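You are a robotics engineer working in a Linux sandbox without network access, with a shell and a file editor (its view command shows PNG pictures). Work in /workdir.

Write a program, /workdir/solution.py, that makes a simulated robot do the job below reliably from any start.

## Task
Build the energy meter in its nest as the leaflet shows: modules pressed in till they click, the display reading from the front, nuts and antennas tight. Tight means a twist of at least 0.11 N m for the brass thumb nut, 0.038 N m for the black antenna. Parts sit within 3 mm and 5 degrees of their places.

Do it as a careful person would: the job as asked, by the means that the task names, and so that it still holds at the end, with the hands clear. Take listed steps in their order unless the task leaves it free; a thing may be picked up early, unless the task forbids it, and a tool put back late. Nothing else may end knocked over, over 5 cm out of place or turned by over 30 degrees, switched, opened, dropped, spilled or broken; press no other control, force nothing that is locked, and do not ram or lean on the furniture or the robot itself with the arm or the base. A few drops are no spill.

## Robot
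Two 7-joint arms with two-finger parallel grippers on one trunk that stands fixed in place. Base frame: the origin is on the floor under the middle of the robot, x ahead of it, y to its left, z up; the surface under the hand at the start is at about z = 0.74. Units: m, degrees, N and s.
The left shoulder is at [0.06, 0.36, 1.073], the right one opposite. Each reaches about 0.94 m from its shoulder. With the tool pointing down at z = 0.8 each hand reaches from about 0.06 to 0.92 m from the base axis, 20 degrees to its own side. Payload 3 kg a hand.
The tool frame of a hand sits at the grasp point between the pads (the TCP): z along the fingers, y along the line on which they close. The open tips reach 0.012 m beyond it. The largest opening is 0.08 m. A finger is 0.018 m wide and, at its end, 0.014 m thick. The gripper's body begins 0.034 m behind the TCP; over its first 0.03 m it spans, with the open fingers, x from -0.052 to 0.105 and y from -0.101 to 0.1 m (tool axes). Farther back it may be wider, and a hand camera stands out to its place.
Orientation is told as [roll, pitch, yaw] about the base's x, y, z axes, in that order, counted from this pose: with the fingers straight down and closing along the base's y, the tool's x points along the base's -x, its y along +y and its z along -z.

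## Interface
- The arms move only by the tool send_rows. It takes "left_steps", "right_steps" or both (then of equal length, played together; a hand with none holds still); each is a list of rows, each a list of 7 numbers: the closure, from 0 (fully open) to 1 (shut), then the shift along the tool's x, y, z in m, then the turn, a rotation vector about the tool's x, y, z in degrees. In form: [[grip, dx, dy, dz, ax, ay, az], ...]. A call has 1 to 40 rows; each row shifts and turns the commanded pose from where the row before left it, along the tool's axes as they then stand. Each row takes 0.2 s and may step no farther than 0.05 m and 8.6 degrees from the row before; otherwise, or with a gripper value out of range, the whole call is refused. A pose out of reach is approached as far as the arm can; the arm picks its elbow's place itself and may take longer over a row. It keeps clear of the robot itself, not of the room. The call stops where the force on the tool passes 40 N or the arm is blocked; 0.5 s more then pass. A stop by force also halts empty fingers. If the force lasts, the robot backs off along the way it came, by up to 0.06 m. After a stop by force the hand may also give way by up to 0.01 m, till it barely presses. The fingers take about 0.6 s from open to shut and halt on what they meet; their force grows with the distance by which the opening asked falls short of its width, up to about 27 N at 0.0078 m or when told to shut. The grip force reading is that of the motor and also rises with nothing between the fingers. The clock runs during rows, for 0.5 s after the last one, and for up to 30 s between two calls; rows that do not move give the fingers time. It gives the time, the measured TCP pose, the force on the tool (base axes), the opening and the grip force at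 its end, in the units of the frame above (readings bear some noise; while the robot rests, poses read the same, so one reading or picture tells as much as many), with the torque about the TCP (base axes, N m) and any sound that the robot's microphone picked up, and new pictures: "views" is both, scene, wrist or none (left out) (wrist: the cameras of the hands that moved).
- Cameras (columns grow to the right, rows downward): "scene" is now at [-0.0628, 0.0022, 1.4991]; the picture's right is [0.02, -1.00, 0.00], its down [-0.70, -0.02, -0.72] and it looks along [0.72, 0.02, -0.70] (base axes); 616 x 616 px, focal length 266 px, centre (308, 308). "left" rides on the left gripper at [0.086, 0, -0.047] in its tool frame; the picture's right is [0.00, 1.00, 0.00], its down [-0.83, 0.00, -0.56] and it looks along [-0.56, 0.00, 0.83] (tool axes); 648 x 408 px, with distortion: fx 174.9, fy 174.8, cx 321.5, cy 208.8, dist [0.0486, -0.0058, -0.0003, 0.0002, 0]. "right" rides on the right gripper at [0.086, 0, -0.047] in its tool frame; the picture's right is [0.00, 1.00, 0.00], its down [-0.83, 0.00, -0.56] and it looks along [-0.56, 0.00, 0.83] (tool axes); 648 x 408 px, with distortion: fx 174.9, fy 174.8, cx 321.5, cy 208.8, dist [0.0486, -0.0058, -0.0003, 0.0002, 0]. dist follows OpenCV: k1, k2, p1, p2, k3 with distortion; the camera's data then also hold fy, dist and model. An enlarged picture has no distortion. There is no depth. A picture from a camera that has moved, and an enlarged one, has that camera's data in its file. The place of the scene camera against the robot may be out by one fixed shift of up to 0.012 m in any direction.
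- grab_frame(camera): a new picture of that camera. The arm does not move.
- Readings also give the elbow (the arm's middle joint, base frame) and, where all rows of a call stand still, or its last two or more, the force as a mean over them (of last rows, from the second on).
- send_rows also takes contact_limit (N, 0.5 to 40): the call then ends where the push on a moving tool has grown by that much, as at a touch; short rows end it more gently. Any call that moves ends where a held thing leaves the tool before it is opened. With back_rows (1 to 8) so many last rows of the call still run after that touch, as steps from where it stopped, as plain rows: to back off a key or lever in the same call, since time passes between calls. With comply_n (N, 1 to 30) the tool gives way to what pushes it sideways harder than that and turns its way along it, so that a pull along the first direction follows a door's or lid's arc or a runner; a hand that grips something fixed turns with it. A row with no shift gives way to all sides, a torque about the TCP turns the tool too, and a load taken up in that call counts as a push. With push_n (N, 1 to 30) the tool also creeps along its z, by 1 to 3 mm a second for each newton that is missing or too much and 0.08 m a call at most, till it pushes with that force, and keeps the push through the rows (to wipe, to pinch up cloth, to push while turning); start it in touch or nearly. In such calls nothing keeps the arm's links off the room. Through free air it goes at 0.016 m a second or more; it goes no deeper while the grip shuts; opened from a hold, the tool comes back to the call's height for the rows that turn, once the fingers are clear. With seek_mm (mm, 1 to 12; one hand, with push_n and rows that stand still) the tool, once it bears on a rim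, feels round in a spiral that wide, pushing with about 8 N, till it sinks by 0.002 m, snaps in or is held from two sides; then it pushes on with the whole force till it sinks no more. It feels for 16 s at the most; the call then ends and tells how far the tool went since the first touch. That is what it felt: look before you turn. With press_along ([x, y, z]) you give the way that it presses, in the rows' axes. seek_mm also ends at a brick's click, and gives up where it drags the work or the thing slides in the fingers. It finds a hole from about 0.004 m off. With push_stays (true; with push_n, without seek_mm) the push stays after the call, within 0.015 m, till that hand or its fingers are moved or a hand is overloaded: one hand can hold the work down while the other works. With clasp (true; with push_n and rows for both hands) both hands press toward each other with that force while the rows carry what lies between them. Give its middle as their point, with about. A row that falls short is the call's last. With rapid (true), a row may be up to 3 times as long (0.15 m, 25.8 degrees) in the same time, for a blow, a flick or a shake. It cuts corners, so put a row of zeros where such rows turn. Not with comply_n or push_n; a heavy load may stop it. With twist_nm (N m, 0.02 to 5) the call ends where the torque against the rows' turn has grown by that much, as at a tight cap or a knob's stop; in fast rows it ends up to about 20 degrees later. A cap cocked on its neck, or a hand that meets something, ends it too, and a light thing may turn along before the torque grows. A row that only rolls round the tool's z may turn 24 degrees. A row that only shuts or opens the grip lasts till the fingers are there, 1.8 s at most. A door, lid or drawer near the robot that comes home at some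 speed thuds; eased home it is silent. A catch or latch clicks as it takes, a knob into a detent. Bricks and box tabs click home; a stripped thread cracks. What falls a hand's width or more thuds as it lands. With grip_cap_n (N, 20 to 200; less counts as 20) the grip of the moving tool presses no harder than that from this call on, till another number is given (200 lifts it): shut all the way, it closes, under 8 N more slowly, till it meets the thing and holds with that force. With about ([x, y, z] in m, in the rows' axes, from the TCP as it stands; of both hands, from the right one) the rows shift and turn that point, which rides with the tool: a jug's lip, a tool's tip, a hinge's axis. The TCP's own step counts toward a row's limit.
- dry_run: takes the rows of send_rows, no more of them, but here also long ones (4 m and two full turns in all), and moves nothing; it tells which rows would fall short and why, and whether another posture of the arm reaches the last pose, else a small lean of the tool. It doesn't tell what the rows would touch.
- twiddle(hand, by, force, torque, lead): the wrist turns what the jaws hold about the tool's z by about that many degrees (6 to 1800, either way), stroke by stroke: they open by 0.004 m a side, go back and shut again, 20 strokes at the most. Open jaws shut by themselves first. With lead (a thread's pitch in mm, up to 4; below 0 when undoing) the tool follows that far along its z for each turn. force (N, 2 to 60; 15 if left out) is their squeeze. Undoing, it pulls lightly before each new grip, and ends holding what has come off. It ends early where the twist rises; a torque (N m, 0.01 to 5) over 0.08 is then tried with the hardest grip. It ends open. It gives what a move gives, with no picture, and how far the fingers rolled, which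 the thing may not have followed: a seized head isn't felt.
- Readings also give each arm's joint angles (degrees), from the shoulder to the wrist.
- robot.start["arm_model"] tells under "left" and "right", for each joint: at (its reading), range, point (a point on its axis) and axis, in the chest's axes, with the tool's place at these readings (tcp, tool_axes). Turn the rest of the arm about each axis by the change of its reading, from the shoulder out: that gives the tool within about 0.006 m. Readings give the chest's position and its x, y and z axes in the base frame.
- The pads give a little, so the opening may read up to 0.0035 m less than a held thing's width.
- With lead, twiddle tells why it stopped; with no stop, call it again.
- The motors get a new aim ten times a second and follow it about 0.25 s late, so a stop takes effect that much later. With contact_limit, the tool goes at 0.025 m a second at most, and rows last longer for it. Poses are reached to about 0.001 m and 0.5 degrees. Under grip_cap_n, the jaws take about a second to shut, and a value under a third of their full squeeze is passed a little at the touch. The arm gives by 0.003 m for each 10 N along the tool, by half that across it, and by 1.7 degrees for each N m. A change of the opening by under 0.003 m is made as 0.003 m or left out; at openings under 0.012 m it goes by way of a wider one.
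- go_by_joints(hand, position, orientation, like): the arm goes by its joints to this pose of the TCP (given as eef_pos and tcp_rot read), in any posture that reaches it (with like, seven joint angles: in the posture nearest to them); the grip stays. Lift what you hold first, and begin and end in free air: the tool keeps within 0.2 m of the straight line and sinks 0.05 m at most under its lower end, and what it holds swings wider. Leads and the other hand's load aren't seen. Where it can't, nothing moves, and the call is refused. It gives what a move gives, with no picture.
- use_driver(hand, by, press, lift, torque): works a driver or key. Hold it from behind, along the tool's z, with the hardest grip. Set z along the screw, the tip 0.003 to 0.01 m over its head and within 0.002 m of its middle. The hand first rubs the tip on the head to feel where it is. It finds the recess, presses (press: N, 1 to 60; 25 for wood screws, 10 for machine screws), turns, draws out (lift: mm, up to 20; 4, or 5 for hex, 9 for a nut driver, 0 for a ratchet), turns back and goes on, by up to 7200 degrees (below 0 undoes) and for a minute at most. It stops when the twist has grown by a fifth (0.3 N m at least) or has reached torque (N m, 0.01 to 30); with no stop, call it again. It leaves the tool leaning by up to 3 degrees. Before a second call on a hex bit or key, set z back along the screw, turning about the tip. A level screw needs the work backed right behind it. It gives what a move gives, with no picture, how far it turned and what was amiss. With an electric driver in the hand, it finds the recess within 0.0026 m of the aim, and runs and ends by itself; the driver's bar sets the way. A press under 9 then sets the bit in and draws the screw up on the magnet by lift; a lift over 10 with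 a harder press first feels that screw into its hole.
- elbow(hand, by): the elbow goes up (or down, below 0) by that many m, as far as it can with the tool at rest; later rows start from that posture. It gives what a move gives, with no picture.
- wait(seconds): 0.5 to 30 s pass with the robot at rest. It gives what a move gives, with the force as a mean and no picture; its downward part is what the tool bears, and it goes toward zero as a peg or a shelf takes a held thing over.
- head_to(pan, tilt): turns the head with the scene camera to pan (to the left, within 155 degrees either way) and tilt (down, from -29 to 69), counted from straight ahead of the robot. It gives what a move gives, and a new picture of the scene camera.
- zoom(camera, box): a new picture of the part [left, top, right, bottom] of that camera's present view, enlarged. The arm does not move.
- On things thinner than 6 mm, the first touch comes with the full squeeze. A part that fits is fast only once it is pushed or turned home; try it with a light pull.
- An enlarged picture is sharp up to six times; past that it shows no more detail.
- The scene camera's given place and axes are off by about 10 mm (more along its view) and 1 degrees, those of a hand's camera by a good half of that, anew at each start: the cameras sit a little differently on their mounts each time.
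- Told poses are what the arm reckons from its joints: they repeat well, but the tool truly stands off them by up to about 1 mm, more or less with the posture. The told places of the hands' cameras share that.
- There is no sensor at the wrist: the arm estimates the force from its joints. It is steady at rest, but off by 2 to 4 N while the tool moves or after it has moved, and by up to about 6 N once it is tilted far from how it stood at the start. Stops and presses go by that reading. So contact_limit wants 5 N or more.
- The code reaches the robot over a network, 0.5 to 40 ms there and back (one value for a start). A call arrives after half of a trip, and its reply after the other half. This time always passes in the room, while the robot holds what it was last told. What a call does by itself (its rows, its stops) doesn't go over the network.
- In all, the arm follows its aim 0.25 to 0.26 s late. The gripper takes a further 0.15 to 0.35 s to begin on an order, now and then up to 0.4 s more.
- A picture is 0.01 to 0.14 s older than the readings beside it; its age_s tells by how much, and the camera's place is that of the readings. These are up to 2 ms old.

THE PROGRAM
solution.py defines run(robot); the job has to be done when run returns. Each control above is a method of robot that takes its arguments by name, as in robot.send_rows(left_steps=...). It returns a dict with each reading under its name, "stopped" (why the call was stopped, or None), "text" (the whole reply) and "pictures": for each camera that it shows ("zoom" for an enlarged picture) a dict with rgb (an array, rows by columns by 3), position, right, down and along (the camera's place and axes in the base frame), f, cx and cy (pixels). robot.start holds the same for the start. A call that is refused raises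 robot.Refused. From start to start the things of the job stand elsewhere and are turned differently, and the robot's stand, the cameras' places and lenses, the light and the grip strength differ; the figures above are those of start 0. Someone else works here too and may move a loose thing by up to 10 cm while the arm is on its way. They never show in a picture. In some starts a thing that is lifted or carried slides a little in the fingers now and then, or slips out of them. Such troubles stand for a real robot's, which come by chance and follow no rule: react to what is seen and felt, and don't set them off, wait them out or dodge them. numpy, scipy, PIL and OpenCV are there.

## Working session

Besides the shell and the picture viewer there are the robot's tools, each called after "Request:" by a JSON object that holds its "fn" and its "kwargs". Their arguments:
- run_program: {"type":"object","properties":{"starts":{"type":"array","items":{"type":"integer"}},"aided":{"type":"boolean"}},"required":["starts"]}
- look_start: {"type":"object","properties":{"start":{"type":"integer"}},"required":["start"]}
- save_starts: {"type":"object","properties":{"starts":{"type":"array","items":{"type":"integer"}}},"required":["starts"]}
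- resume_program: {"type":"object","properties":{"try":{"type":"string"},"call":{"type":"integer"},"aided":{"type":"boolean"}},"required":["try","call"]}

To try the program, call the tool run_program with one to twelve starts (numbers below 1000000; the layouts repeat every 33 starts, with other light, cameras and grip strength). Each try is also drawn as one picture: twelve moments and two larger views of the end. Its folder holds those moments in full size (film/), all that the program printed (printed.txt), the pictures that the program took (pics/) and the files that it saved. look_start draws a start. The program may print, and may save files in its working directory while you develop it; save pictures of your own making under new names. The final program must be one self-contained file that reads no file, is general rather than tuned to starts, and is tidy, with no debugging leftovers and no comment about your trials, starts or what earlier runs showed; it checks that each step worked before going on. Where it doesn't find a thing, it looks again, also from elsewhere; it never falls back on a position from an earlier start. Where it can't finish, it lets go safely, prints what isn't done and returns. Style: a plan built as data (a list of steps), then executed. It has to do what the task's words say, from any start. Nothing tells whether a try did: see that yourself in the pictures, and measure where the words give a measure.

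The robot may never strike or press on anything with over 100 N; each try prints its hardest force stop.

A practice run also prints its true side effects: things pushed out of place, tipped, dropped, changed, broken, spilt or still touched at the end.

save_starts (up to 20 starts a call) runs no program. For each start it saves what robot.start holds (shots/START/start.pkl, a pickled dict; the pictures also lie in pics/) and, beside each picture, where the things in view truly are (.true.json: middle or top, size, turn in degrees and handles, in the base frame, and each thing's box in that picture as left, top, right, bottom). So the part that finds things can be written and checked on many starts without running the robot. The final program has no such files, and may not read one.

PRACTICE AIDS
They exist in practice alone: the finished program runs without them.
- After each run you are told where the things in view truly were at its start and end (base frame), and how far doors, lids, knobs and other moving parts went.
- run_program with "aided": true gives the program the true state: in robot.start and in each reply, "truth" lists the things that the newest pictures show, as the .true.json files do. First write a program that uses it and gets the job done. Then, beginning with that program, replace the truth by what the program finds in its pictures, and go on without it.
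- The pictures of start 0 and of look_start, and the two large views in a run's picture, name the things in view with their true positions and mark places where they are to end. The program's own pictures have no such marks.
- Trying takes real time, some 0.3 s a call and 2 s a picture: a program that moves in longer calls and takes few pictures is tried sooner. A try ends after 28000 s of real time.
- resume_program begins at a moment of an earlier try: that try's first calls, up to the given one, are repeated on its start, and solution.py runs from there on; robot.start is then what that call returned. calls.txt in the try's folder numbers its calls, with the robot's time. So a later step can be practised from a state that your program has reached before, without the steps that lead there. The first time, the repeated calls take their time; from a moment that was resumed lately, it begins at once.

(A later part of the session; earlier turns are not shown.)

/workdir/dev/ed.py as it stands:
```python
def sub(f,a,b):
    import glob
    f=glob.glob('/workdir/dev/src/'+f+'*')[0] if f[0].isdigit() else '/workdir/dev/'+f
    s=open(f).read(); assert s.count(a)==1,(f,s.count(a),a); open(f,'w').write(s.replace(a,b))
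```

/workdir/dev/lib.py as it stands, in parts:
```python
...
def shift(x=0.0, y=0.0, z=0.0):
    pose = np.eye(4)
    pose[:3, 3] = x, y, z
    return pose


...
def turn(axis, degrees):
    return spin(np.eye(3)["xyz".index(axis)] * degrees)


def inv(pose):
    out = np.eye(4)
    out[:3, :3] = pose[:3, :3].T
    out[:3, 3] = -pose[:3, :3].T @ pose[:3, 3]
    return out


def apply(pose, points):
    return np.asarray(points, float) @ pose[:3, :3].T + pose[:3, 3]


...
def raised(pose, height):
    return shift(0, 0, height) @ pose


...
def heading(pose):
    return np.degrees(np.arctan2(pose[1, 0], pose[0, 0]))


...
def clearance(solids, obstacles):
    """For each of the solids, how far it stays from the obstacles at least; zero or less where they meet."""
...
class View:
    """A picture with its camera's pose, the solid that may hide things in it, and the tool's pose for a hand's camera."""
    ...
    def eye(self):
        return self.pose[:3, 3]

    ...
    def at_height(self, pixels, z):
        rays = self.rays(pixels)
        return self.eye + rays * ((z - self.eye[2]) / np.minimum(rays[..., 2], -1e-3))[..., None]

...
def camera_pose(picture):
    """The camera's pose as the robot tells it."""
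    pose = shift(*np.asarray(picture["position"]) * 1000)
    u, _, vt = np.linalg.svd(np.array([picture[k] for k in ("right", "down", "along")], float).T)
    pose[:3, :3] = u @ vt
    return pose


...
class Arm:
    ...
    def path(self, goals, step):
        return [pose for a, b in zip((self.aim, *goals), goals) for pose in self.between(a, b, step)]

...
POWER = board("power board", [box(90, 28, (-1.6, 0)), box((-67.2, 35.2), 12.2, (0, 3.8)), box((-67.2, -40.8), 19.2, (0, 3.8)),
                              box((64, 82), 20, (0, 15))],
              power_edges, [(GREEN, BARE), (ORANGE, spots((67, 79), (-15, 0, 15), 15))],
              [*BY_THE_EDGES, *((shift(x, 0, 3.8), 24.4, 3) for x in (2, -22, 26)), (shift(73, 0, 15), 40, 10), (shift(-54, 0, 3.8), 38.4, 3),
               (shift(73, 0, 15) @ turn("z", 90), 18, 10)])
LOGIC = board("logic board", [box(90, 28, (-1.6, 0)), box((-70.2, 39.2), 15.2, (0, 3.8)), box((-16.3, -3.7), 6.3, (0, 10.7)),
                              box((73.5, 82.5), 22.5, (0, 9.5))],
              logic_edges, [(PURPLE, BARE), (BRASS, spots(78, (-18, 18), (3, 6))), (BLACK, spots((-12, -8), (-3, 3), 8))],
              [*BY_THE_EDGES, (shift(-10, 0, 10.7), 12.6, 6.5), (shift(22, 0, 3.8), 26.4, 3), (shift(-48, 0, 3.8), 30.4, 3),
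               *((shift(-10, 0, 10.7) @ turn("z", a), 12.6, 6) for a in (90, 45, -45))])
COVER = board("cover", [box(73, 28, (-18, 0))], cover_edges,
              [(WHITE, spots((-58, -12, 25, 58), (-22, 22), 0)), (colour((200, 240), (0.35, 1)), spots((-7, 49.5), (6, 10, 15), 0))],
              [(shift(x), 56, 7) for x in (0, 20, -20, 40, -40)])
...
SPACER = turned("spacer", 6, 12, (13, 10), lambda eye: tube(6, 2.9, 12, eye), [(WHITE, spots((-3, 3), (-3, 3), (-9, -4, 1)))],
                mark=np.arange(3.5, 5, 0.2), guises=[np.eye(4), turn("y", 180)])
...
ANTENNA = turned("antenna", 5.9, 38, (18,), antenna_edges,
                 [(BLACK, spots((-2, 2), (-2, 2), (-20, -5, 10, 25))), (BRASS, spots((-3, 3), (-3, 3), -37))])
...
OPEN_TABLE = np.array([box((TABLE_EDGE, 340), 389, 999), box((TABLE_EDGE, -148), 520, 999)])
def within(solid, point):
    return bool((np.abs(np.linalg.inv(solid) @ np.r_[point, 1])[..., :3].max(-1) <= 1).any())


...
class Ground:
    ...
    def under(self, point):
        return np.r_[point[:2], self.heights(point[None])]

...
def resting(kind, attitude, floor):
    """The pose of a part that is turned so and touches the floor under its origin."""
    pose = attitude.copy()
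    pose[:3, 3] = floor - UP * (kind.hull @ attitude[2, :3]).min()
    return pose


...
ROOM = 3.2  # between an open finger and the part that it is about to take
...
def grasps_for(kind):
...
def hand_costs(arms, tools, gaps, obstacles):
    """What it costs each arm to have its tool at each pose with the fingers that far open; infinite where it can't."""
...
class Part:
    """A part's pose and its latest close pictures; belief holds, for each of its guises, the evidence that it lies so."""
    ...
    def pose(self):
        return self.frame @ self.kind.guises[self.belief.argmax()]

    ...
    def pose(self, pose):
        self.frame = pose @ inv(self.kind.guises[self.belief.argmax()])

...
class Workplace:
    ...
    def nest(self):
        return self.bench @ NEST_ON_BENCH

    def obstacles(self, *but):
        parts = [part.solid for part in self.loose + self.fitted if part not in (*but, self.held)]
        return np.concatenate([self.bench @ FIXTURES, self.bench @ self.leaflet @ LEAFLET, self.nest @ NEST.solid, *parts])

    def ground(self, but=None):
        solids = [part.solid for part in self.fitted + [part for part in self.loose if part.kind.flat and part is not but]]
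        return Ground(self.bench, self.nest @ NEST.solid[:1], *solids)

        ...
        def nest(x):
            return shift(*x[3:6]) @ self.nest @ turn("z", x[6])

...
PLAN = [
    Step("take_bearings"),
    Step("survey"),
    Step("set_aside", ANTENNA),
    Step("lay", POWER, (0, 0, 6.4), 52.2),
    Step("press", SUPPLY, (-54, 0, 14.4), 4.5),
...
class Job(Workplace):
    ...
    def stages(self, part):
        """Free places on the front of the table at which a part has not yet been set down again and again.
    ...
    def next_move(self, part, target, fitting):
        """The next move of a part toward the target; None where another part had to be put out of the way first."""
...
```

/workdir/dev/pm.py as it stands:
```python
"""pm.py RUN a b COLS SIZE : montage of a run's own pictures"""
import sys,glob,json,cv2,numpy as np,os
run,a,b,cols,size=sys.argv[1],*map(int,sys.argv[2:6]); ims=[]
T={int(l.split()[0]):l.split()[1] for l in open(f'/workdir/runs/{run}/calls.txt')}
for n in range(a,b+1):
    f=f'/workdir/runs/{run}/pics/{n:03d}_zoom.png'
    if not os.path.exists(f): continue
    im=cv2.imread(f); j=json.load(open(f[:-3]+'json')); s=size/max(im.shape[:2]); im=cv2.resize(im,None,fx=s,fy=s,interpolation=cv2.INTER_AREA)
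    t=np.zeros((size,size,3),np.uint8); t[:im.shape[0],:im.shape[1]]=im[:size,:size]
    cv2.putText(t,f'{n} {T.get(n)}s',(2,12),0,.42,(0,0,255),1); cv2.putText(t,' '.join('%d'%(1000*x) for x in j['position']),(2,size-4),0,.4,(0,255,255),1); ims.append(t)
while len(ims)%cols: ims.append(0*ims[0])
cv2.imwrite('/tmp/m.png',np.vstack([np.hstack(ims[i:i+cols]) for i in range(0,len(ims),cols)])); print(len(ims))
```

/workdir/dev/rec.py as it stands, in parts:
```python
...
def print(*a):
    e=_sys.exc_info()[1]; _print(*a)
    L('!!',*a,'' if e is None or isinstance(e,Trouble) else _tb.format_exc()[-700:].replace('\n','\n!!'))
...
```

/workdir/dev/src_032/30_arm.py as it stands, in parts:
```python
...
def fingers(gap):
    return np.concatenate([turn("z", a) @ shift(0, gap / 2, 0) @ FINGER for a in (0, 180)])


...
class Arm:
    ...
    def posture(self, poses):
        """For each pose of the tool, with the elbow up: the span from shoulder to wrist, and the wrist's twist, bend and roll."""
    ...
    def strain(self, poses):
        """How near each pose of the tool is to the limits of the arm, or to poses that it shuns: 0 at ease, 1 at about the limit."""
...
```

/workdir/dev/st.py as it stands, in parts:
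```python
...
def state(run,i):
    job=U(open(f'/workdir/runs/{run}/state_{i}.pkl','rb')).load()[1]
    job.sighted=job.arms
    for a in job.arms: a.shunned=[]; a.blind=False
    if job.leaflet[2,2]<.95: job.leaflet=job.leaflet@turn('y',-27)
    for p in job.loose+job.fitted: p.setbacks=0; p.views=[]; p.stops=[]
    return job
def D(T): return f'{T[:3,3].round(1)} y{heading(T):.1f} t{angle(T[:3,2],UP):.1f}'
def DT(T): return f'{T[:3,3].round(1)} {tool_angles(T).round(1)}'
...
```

```bash
cd /workdir/dev; grep -n -A14 'def posture' src/30_arm.py; cat > t_b.py <<'EOF'
from st import *
import time
job=state('025_start25',12)
part=[p for p in job.loose if p.kind is LOGIC][0]; print(D(part.pose), D(job.bench))
print([(p.kind.name,apply(inv(job.bench),p.pose[:3,3]).round(0)) for p in job.loose])
target=job.nest@shift(0,0,32); G=grasps_for(LOGIC)
for z in (743,744,745,746,747,748):
  part.pose=shift(460,336,z)@turn('z',-15)@turn('y',-2.8); part.stops=[]
  ob=job.obstacles(part)
  c=hand_costs(job.arms,part.pose@G.poses,G.widths+2*ROOM,ob)
  print(z,'finite',np.isfinite(c).sum(1),'straight',np.isfinite(c[:,G.straight]).sum(1),'min',c.min(1))
  try: m=job.next_move(part,target,True); print('  ',m.arm.name,round(m.cost,2),m.last,D(inv(job.bench)@m.goal))
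  except Trouble as e: print('  ',e)
part.pose=shift(460,336,746)@turn('z',-15)@turn('y',-2.8)
for g,w,s in zip(G.poses,G.widths,G.straight):
    T=part.pose@g; st=job.arms[0].strain(T[None])[0]
    if s or st<1.25: print(DT(g),w,s,'strain %.2f'%st,'room %.1f'%(clearance((T@fingers(w+2*ROOM))[None],ob)[0]-.9), np.array(job.arms[0].posture(T[None])).ravel().round(0))
print([tuple(apply(inv(job.bench),s)[:2].round(0).astype(int).tolist()) for s in job.stages(part)])
EOF
./p t_b.py
```

```text
103:    def posture(self, poses):
104-        """For each pose of the tool, with the elbow up: the span from shoulder to wrist, and the wrist's twist, bend and roll."""
105-        def dot(a, b):
106-            return (a * b).sum(-1, keepdims=True)
107-
108-        z = poses[:, :3, 2]
109-        flange = poses[:, :3, 3] - 207 * z - self.shoulder
110-        forearm = unit(unit(flange * [1, 1, 0]) - 0.45 * UP)
111-        for _ in range(5):
112-            out = unit(forearm - z * dot(forearm, z))
113-            wrist = flange - 88 * out
114-            span = np.clip(np.sqrt(dot(wrist, wrist)), 100, 719)
115-            dip = np.arccos((span ** 2 + 392.8 ** 2 - 326.6 ** 2) / (2 * span * 392.8)) + np.radians(12.1)
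116-            across = unit(np.cross(UP, wrist))
117-            forearm = unit(wrist) * np.cos(dip) + np.cross(across, unit(wrist)) * np.sin(dip)
[469.4 342.5 735.2] y-16.2 t6.6 [645.  139.7 739.3] y-0.1 t0.0
[('logic board', array([-176.,  202.,   -4.])), ('cover', array([-145.,  -21.,   18.])), ('thumb nut', array([ -75., -200.,   14.])), ('thumb nut', array([ -83., -310.,   14.])), ('thumb nut', array([ -84., -155.,   14.])), ('thumb nut', array([ -84., -259.,   14.])), ('antenna', array([-324.,  -62.,   38.])), ('antenna', array([-210.,  461.,   38.])), ('display', array([  51., -177.,   14.]))]
743 finite [5 0] straight [0 0] min [0.09  inf]
   left 4.36 False [-265.  -240.     1.6] y-119.9 t0.0
744 finite [5 0] straight [0 0] min [0.06  inf]
   left 4.35 False [-265.  -240.     1.6] y-119.9 t0.0
745 finite [5 0] straight [0 0] min [0.05  inf]
   left 4.34 False [-265.  -240.     1.6] y-119.9 t0.0
746 finite [5 0] straight [0 0] min [0.04  inf]
   left 4.33 False [-265.  -240.     1.6] y-119.9 t0.0
747 finite [5 0] straight [0 0] min [0.04  inf]
   left 4.33 False [-265.  -240.     1.6] y-119.9 t0.0
748 finite [5 0] straight [0 0] min [0.04  inf]
   left 4.32 False [-265.  -240.     1.6] y-119.9 t0.0
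[-15.    0.    7.8] [-0.  0.  0.] 56.0 True strain 1.55 room 0.5 [312.   9.   1. -39.]
[-15.    0.    7.8] [-180.    0.    0.] 56.0 True strain 1.55 room 0.5 [312.   9.   1. 141.]
[5.  0.  7.8] [-0.  0.  0.] 56.0 True strain 1.52 room 1.4 [329.   3.   2. -31.]
[5.  0.  7.8] [-180.    0.    0.] 56.0 True strain 1.52 room 1.4 [329.   3.   2. 149.]
[-35.    0.    7.8] [-0.  0.  0.] 56.0 True strain 1.44 room -0.5 [293.   1.   3. -32.]
[-35.    0.    7.8] [-180.    0.    0.] 56.0 True strain 1.44 room -0.5 [293.   1.   3. 148.]
[-52.    0.    7.8] [-0.  0.  0.] 56.0 True strain 1.34 room -1.4 [279.   1.   5. -31.]
[-52.    0.    7.8] [-180.    0.    0.] 56.0 True strain 1.34 room -1.4 [279.   1.   5. 149.]
[-15.    0.    9.2] [-0.  0.  0.] 56.0 True strain 1.56 room 1.9 [312.  12.   1. -42.]
[-15.    0.    9.2] [-180.    0.    0.] 56.0 True strain 1.56 room 1.9 [312.  12.   1. 138.]
[5.  0.  9.2] [-0.  0.  0.] 56.0 True strain 1.51 room 2.8 [328.   6.   2. -29.]
[5.  0.  9.2] [-180.    0.    0.] 56.0 True strain 1.51 room 2.8 [328.   6.   2. 151.]
[-35.    0.    9.2] [-0.  0.  0.] 56.0 True strain 1.45 room 0.9 [293.   1.   3. -33.]
[-35.    0.    9.2] [-180.    0.    0.] 56.0 True strain 1.45 room 0.9 [293.   1.   3. 147.]
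[-52.    0.    9.2] [-0.  0.  0.] 56.0 True strain 1.35 room 0.0 [278.   1.   5. -31.]
[-52.    0.    9.2] [-180.    0.    0.] 56.0 True strain 1.35 room 0.0 [278.   1.   5. 149.]
[-10.    0.   16.2] [-0.  0.  0.] 12.6 True strain 1.54 room 9.1 [312.   7.   1. -38.]
[-7.5  0.  15.9] [-0. 12.  0.] 12.6 False strain 0.60 room 8.1 [351.   6.  20. -38.]
[-12.5   0.   15.9] [ -0. -12.   0.] 12.6 False strain 0.74 room 7.3 [293.  37.  17.  -4.]
[-5.1  0.  15.2] [-0. 24.  0.] 12.6 False strain 0.00 room 6.4 [396.   6.  37. -40.]
[-10.    0.   16.2] [-180.    0.    0.] 12.6 True strain 1.54 room 9.1 [312.   7.   1. 142.]
[-7.5  0.  15.9] [-180.  -12.    0.] 12.6 False strain 0.60 room 8.1 [351.   6.  20. 142.]
[-5.1  0.  15.2] [-180.  -24.    0.] 12.6 False strain 0.23 room 6.4 [396.   6.  37. 140.]
[22.   0.  12.8] [-0.  0.  0.] 26.4 True strain 1.39 room 7.3 [343.   6.   4. -29.]
[22.   0.  12.8] [-180.    0.    0.] 26.4 True strain 1.39 room 7.3 [343.   6.   4. 151.]
[-48.    0.   12.8] [-0.  0.  0.] 30.4 True strain 1.40 room 3.8 [280.   1.   4. -31.]
[-48.    0.   12.8] [-180.    0.    0.] 30.4 True strain 1.40 room 3.8 [280.   1.   4. 149.]
[-10.    0.   16.7] [90.  0.  0.] 12.6 True strain 1.53 room 8.8 [ 312.    6.    1. -127.]
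[-10.    0.   16.7] [-90.   0.   0.] 12.6 True strain 1.53 room 8.8 [312.   6.   1.  53.]
[-10.    0.   16.7] [45.  0.  0.] 12.6 True strain 1.53 room 8.9 [312.   6.   1. -82.]
[-10.    0.   16.7] [-135.    0.    0.] 12.6 True strain 1.53 room 8.9 [312.   6.   1.  98.]
[-10.    0.   16.7] [-45.   0.   0.] 12.6 True strain 1.53 room 8.9 [312.   6.   1.   8.]
[-10.    0.   16.7] [135.   0.   0.] 12.6 True strain 1.69 room 8.9 [ 312.    6.    1. -172.]
[(-265, -240), (-205, 240), (-205, -240), (-205, 180), (-265, 240), (-265, 180)]
```

```bash
cd /workdir/dev; cat > t_e.py <<'EOF'
from st import *
import json,cv2
run='032_start6625'
def load(n):
    j=json.load(open(f'/workdir/runs/{run}/pics/{n}_zoom.json')); rgb=cv2.imread(f'/workdir/runs/{run}/pics/{n}_zoom.png')[...,::-1].astype(np.float32)
    return View(rgb/255,camera_pose(j),j['f'],np.array([j['cx'],j['cy']])-.5)
for n,z in ((717,778),(737,778),(785,752)):
    v=load(n); print(n,v.at_height(np.array(v.rgb.shape[1::-1])/2,z)-[645,140,740])
EOF
./p t_e.py; python3 -c "
import json
d=json.load(open('/workdir/shots/6625/pics/000_scene.true.json'))
print([(t['name'],t['centre']) for t in d if 'anten' in t['name']])"; python3 pm.py 032_start6625 50 130 5 300
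```

```text
717 [-219.94 -185.78   38.  ]
737 [-247.7  -199.17   38.  ]
785 [-206.2  -230.81   12.  ]
20Traceback (most recent call last):
  File "<string>", line 4, in <module>
    print([(t['name'],t['centre']) for t in d if 'anten' in t['name']])
                                                            ~^^^^^^^^
TypeError: string indices must be integers, not 'str'
```

View /tmp/m.png

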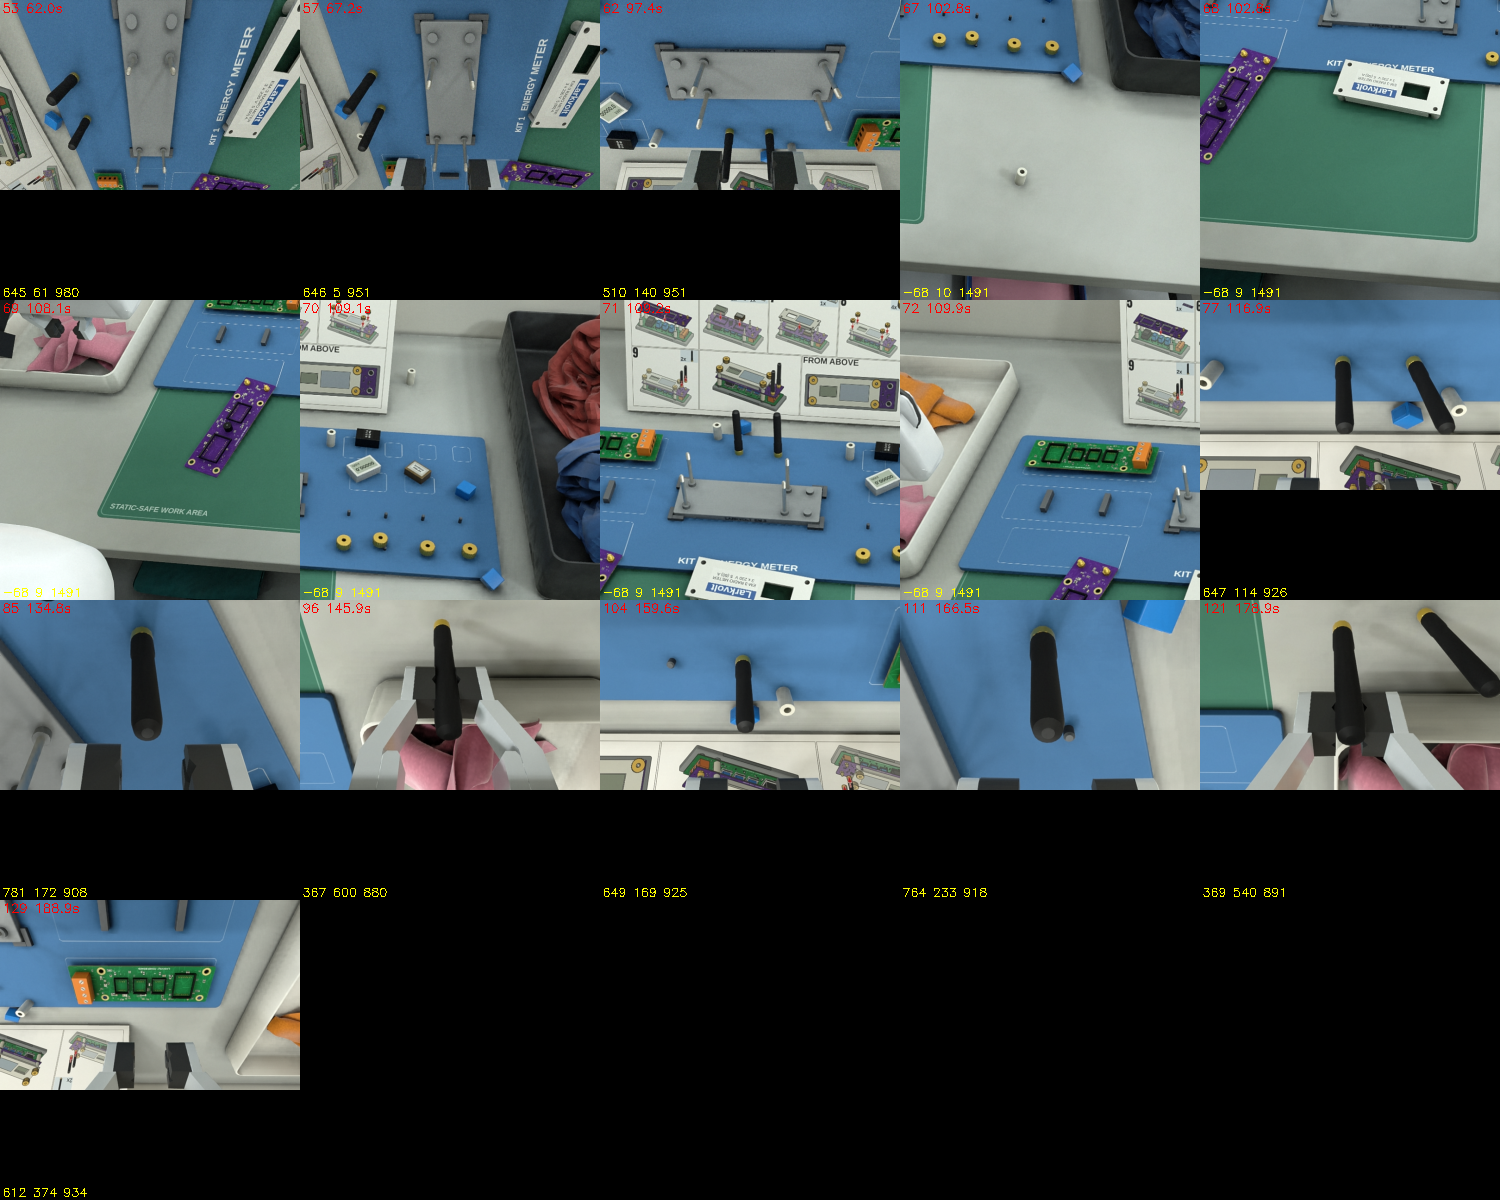

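```bash
cd /workdir/dev; cat > t_f.py <<'EOF'
import sys,time
from st import *
cv2.setNumThreads(1)
class Did(Exception): pass
def did(*a): raise Did()
def chain(job,part,target):
    out=[]; part.stops=[]; cost=0
    for k in range(5):
        try: m=job.next_move(part,target,True)
        except Did: return 'aside',out
        except Trouble: return 'FAIL',out
        b=inv(job.bench)@m.goal; out.append(f'{m.arm.name[0]} {m.cost:.1f} {b[0,3]:.0f},{b[1,3]:.0f},y{heading(b):.0f}')
        if k==0: cost=m.cost
        if m.last: return ('direct' if k==0 else 'staged')+(' dear' if cost>6 else ''),out
        part.pose=m.goal; part.stops.append(m.goal[:3,3])
    return 'LOOP',out
job=state('025_start25',12); job.put_aside=did
part=[p for p in job.loose if p.kind is LOGIC][0]; rods=[p for p in job.loose if p.kind is ANTENNA]
for at in ((-205,-180),(-265,-180),(-205,-120),(-265,-240)):
    rods[0].pose=job.bench@shift(*at,38); part.pose=shift(460,336,746)@turn('z',-15)@turn('y',-2.8)
    print(at,len(job.stages(part)),chain(job,part,job.nest@shift(0,0,32)))
# boards anywhere in front, with other things strewn about
rng=np.random.default_rng(3); res={}
for i in range(int(sys.argv[1])):
    job=state('025_start27',3); job.put_aside=did; job.attempt=0
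    job.bench=shift(rng.choice([645,695]),rng.choice([-10,40,90,140]),740); job.loose=[]; g=job.ground()
    def strew(kind,xr,yr,rest=np.eye(4)):
        for _ in range(60):
            p=apply(job.bench,(rng.uniform(*xr),rng.uniform(*yr),0)); pose=resting(kind,turn('z',rng.uniform(0,360))@rest,g.under(p))
            if clearance((raised(pose,.5)@kind.solid)[None],job.obstacles())[0]>.2:
                job.loose.append(Part(kind,pose)); return job.loose[-1]
    kind=(POWER,LOGIC,COVER)[i%3]
    part=strew(kind,(-260,-150),(-60,300))
    if part is None: continue
    for other in {POWER:(LOGIC,COVER),LOGIC:(COVER,),COVER:()}[kind]:
        if rng.random()<.8: strew(other,(-260,-150),(-80,300))
    for k in range({POWER:3,LOGIC:0,COVER:0}[kind]): strew(SPACER,(-300,-140),(-330,-100))
    strew(ANTENNA,(-250,-200),(400,460))
    strew(ANTENNA,*(((-330,-200),(-240,0)) if rng.random()<.5 else ((-250,-200),(380,460))))
    step=[s for s in PLAN if s.kind is kind][0]; first=D(inv(job.bench)@part.pose)
    r,out=chain(job,part,job.nest@shift(*step.at)); res.setdefault(kind.name,{}).setdefault(r,0); res[kind.name][r]+=1
    if r in('FAIL','LOOP') and len(sys.argv)>2: print(i,r,kind.name,job.bench[:2,3],first,out,len(job.stages(part)))
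for k in res: print(k,dict(sorted(res[k].items())))
EOF
time ./p t_f.py 300 v
```

```text
(-205, -180) 4 ('FAIL', [])
(-265, -180) 4 ('FAIL', [])
(-205, -120) 6 ('staged', ['l 4.3 -265,-240,y-120', 'l 1.9 0,0,y-90'])
(-265, -240) 4 ('FAIL', [])
15 FAIL power board [695. 140.] [-243.9  126.2    1.6] y53.0 t0.0 [] 0
24 FAIL power board [645. 140.] [-216.7  282.5    1.6] y110.9 t0.0 [] 2
27 FAIL power board [645.  90.] [-225.4  224.3    1.6] y-169.0 t0.0 [] 0
31 FAIL logic board [645. 140.] [-227.3  232.1    1.6] y118.2 t0.0 [] 2
84 FAIL power board [645. 140.] [-208.6  234.5    1.6] y-45.6 t0.0 [] 0
141 FAIL power board [695.  90.] [-247.2  186.5    1.6] y83.8 t0.0 [] 0
165 FAIL power board [645.  40.] [-210.1  277.5    1.6] y-70.0 t0.0 [] 0
186 FAIL power board [695.  90.] [-258.2  219.4    1.6] y64.0 t0.0 [] 0
189 FAIL power board [645.  40.] [-215.3  258.9    1.6] y-37.1 t0.0 [] 0
237 FAIL power board [695.  40.] [-247.6  264.8    1.6] y-108.4 t0.0 [] 0
255 FAIL power board [695.  40.] [-254.9  279.6    1.6] y5.8 t0.0 [] 0
power board {'FAIL': 10, 'direct': 62, 'direct dear': 14, 'staged': 8, 'staged dear': 6}
logic board {'FAIL': 1, 'direct': 68, 'staged': 30, 'staged dear': 1}
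cover {'direct': 66, 'staged': 34}
real	0m6.035s
user	0m6.088s
sys	0m0.140s
```

```bash
cd /workdir/dev; cat > e1.py <<'EOF'
from ed import sub
sub('80','(room > part.kind.radius + (5 if part.kind.flat else 25))','(room > (40 if part.kind.flat else part.kind.radius + 25))')
sub('60','obstacles[1:]) > 4\n','obstacles[1:]) > 12\n')
sub('60','"""In which of the poses a part touches nothing but the table."""','"""In which of the poses a part keeps well clear of everything but the table."""')
EOF
./p e1.py; cat src/*.py > lib.py; time ./p t_f.py 600 v
```

```text
(-205, -180) 13 ('staged', ['l 4.5 -265,-60,y-60', 'r 2.3 0,0,y-90'])
(-265, -180) 13 ('staged', ['l 4.5 -265,-60,y-60', 'r 2.3 0,0,y-90'])
(-205, -120) 14 ('staged', ['l 4.7 -265,0,y-60', 'r 2.3 0,0,y-90'])
(-265, -240) 13 ('staged', ['l 4.5 -265,-60,y-60', 'r 2.3 0,0,y-90'])
372 FAIL power board [645.  90.] [-252.3  254.2    1.6] y167.8 t0.0 [] 3
power board {'FAIL': 1, 'aside': 1, 'direct': 116, 'direct dear': 4, 'staged': 69, 'staged dear': 9}
logic board {'direct': 126, 'staged': 74}
cover {'direct': 133, 'staged': 67}
real	0m15.443s
user	0m15.181s
sys	0m0.464s
```

```bash
cd /workdir/runs; ls 032_start6601 032_start6601/film; python3 - <<'EOF'
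import glob,cv2,numpy as np,os
tiles=[]
for d in sorted(glob.glob('032_start*')):
    fs=sorted(glob.glob(d+'/film/*.png')); 
    im=cv2.imread(d+'/film.png')
    t=im[600:1000,120:520][90:240,110:300]
    t=cv2.resize(t,None,fx=2,fy=2,interpolation=cv2.INTER_CUBIC); cv2.putText(t,d[-4:],(4,20),0,.7,(0,0,255),2); tiles.append(t)
cv2.imwrite('/tmp/m.png',np.vstack([np.hstack(tiles[i:i+4]) for i in (0,4,8)]))
EOF
```

```text
032_start6601:
calls.txt
film
film.png
pics
printed.txt
solution.py

032_start6601/film:
00_0s.png
01_49s.png
02_124s.png
03_194s.png
04_312s.png
05_484s.png
06_675s.png
07_879s.png
08_1090s.png
09_1362s.png
10_1789s.png
11_2193s.png
```

```bash
cd /workdir/runs; cat > ../dev/ends.py <<'EOF'
import glob,cv2,numpy as np,sys
tiles=[]
for d in sorted(glob.glob('/workdir/runs/'+sys.argv[1]+'_start*')):
    im=cv2.imread(sorted(glob.glob(d+'/film/*.png'))[-1]); h=im.shape[0]; s=h/616
    t=im[int(190*s):int(340*s),int(190*s):int(400*s)]
    t=cv2.resize(t,(462,330),interpolation=cv2.INTER_CUBIC); cv2.putText(t,d.split('start')[-1],(4,20),0,.7,(0,0,255),2); tiles.append(t)
tiles+=[0*tiles[0]]*(-len(tiles)%4)
cv2.imwrite('/tmp/m.png',np.vstack([np.hstack(tiles[i:i+4]) for i in range(0,len(tiles),4)])); print(im.shape)
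EOF
python3 ../dev/ends.py 032; for d in 032_*; do echo $d $(grep -c twiddle $d/calls.txt); done | tr '\n' ' '; grep twiddle 032_start6601/calls.txt | tail -3
```

```text
(400, 640, 3)
032_start6601 22 032_start6603 22 032_start6605 22 032_start6606 22 032_start6609 22 032_start6616 22 032_start6617 22 032_start6624 22 032_start6625 0 032_start6627 22 032_start6629 22 032_start6630 23 916 2150.7 s twiddle
918 2174.8 s twiddle
920 2186.8 s twiddle
```

View /tmp/m.png

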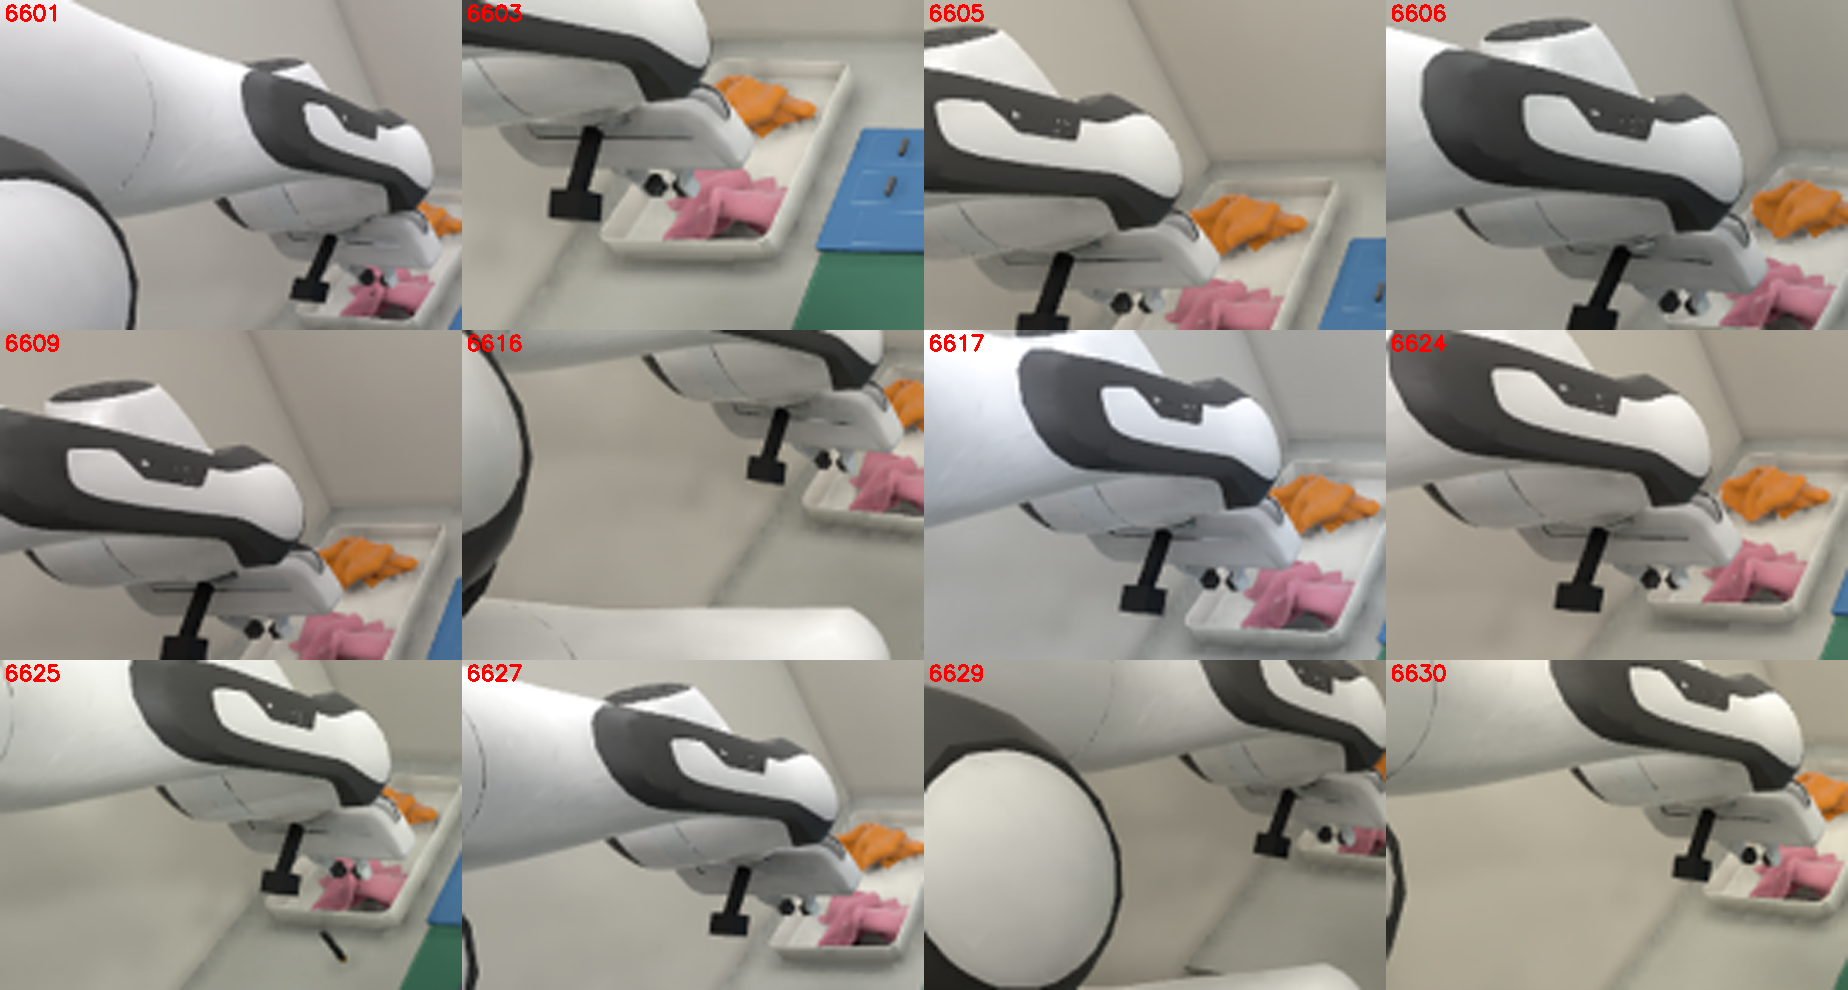

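```bash
cd /workdir/runs; sed -i 's/t=im\[int(190\*s):int(340\*s),int(190\*s):int(400\*s)\]/t=im[150:235,255:375]/' ../dev/ends.py; python3 ../dev/ends.py 032
```

```text
(400, 640, 3)
```

View /tmp/m.png

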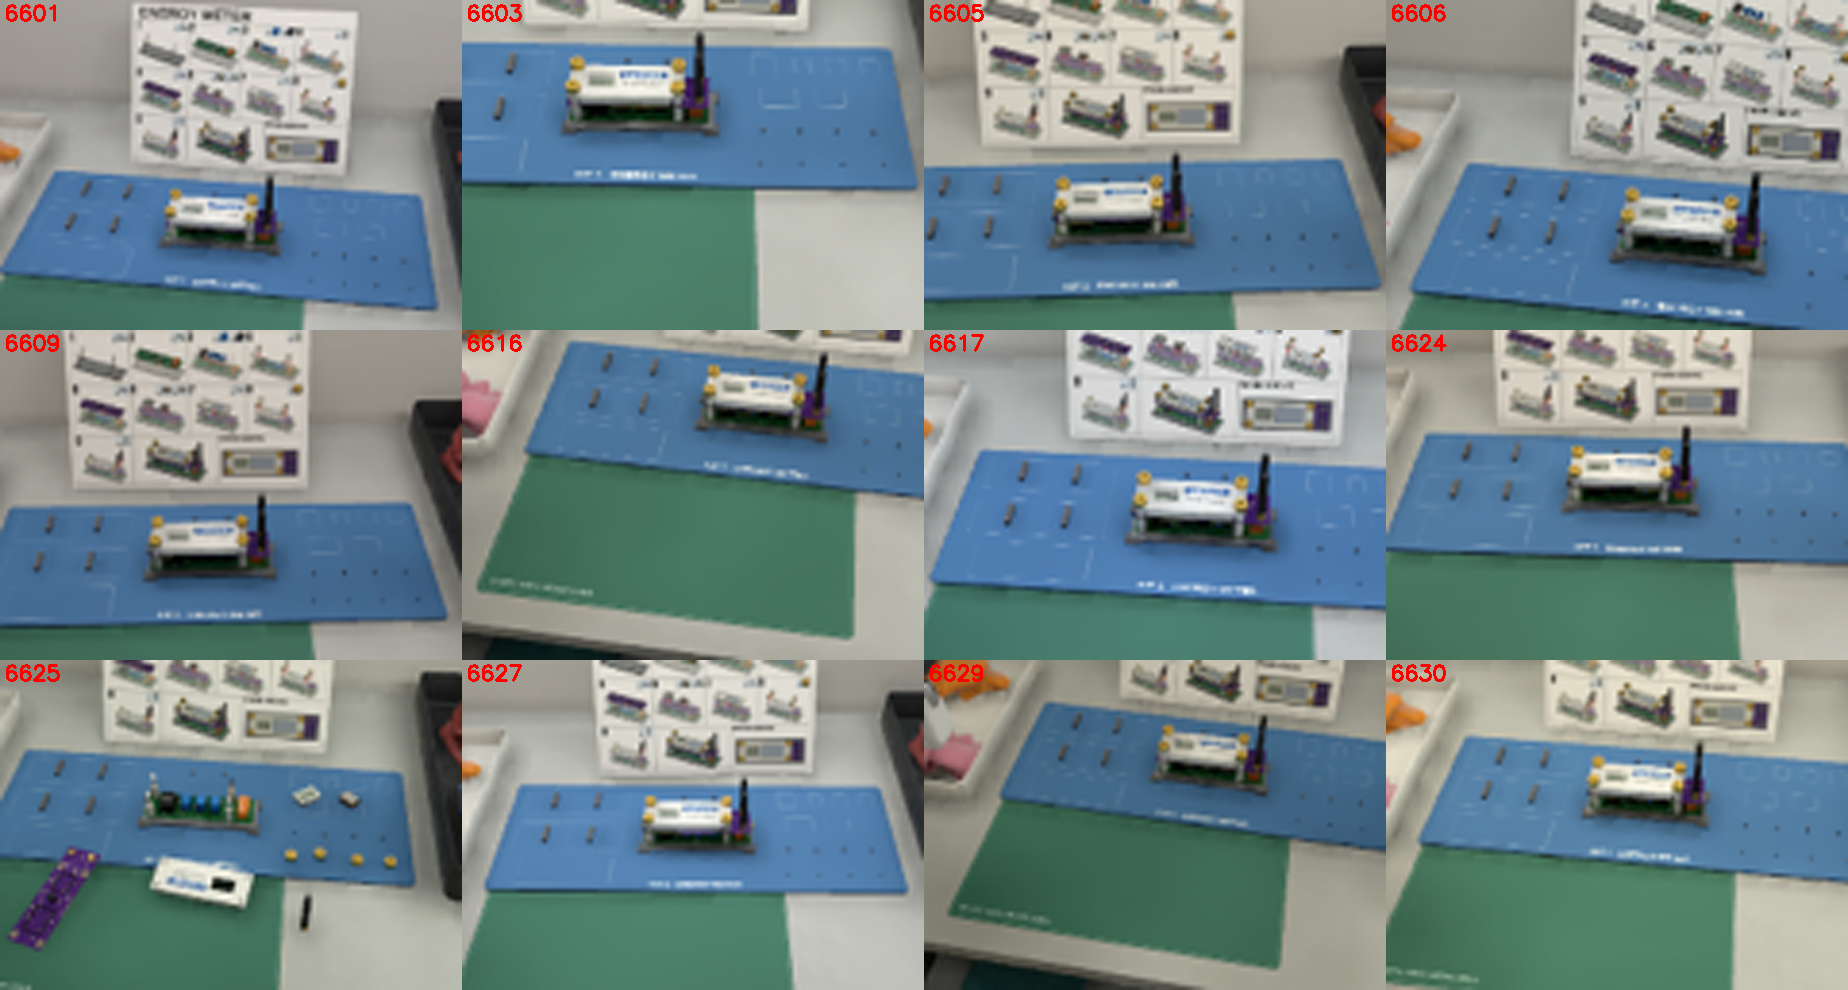

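```bash
cd /workdir/dev; cat > t_g.py <<'EOF'
import sys,time
from st import *
cv2.setNumThreads(1)
class Did(Exception): pass
def did(w):
    def f(*a): raise Did(w)
    return f
def chain(job,part,target):
    out=[]; part.stops=[]; cost=0
    for k in range(7):
        try: m=job.next_move(part,target,True)
        except Did as e: return str(e),out
        except Trouble: return 'FAIL',out
        b=inv(job.bench)@m.goal; out.append(f'{m.arm.name[0]} {m.cost:.1f} {b[0,3]:.0f},{b[1,3]:.0f},y{heading(b):.0f}')
        if k==0: cost=m.cost
        if m.last: return 'ok',out
        part.pose=m.goal; part.stops.append(m.goal[:3,3])
    return 'LOOP',out
import glob,os
rng=np.random.default_rng(int(sys.argv[1])); res={}; t0=time.time()
runs=[os.path.basename(d) for d in sorted(glob.glob('/workdir/runs/030*')+glob.glob('/workdir/runs/025*'))]
steps=eval(sys.argv[3])
while time.time()-t0<float(sys.argv[2]):
    run=rng.choice(runs); i=int(rng.choice(steps))
    if not os.path.exists(f'/workdir/runs/{run}/state_{i}.pkl'): continue
    job=state(run,i); job.put_aside=did('aside'); job.rake=did('rake'); job.attempt=2; step=PLAN[i]; kind=step.kind
    parts=[p for p in job.loose if p.kind is kind]
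    if not parts: continue
    part=parts[0]; g=job.ground(part); p0=part.pose[:3,3]
    for _ in range(40):
        p=p0+[*rng.uniform(-100,100,2),0] if rng.random()<.5 else apply(job.bench,(rng.uniform(-330,120),rng.uniform(-340,340),0))
        if not within(job.bench@OPEN_TABLE,p) or apply(inv(job.bench),p)[0]<-370: continue
        rest=kind.rests[rng.integers(len(kind.rests))]
        pose=resting(kind,turn('z',rng.uniform(0,360))@rest,g.under(p))
        if clearance((raised(pose,.5)@kind.solid)[None],job.obstacles(part))[0]>.2: break
    else: continue
    part.pose=pose; first=D(inv(job.bench)@pose)
    r,out=chain(job,part,job.nest@shift(*step.at)); res.setdefault(kind.name,{}).setdefault(r,0); res[kind.name][r]+=1
    if r in('FAIL','LOOP'): print(run,i,r,kind.name,job.bench[:2,3].round(0),first,out[:4],len(job.stages(part)),flush=True)
for k in res: print(k,dict(sorted(res[k].items())))
EOF
(./p t_g.py 1 150 "(4,5,8,13,14,16,19,20,21)" > /tmp/g1.txt 2>&1 &); ./p t_g.py 2 40 "(3,12,15)" | cut -c1-220 | tail -40; ./p t_g.py 3 100 "(4,13,14,16,20,21)" | cut -c1-220; sleep 15; cut -c1-220 /tmp/g1.txt
```

```text
030_start4 3 FAIL power board [645.  90.] [-321.3  288.6    1.6] y163.8 t0.0 [] 12
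025_start30 12 FAIL logic board [644.  90.] [  12.8 -337.9    9.6] y-0.2 t0.0 [] 15
030_start73 3 FAIL power board [645. 140.] [-324.   260.2    1.6] y-175.3 t0.0 [] 6
030_start48 15 FAIL cover [695. -10.] [-83.9 323.6  26. ] y-15.0 t0.0 [] 18
025_start21 15 FAIL cover [695.  41.] [ 99.2 313.4  26. ] y9.7 t0.0 [] 18
025_start21 12 FAIL logic board [695.  41.] [ 95.9 -69.2   9.6] y-114.6 t0.0 [] 18
030_start47 3 FAIL power board [695.  90.] [116.6 333.    9.6] y2.5 t0.0 [] 10
025_start21 12 FAIL logic board [695.  41.] [105.2 -36.7   9.6] y73.6 t0.0 [] 18
030_start73 3 FAIL power board [645. 140.] [-324.   235.7    1.6] y175.2 t0.0 [] 6
030_start2 3 FAIL power board [695. -10.] [ 94.1 317.9   9.6] y0.7 t0.0 [] 13
030_start4 15 FAIL cover [645.  90.] [ 77.8 316.   26. ] y-19.1 t0.0 [] 18
030_start45 15 FAIL cover [695. -10.] [  3.7 312.2  26. ] y159.7 t0.0 [] 18
025_start25 15 FAIL cover [645. 140.] [ 106.9 -317.2   26. ] y-167.2 t0.0 [] 18
030_start65 15 FAIL cover [645.  -9.] [ -6.5 325.5  26. ] y-163.3 t0.0 [] 16
030_start73 3 FAIL power board [645. 140.] [-324.8  192.1    1.6] y143.0 t0.0 [] 6
025_start22 15 FAIL cover [645.  39.] [  49.4 -307.5   26. ] y-179.3 t0.0 [] 17
025_start23 3 FAIL power board [695. -10.] [117.  302.3   9.6] y-1.6 t0.0 [] 16
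025_start25 15 FAIL cover [645. 140.] [ 118.4 -153.1   26. ] y-94.6 t0.0 [] 18
030_start48 3 FAIL power board [695. -10.] [109.2 324.8   9.6] y-25.2 t0.0 [] 11
030_start73 3 FAIL power board [645. 140.] [-311.5  226.5    1.6] y179.3 t0.0 [] 6
030_start73 15 FAIL cover [645. 140.] [-73.9 310.4  26. ] y-175.6 t0.0 [] 18
030_start65 15 FAIL cover [645.  -9.] [-82.7 332.3  26. ] y4.4 t0.0 [] 16
025_start30 3 FAIL power board [644.  90.] [-312.7  211.1    1.6] y171.3 t0.0 [] 13
power board {'FAIL': 10, 'aside': 2, 'ok': 483}
logic board {'FAIL': 3, 'aside': 1, 'ok': 513}
cover {'FAIL': 10, 'ok': 471}
supply module {'ok': 8}
antenna {'ok': 7}
display {'ok': 3}
radio module {'ok': 6}
thumb nut {'ok': 7}
```

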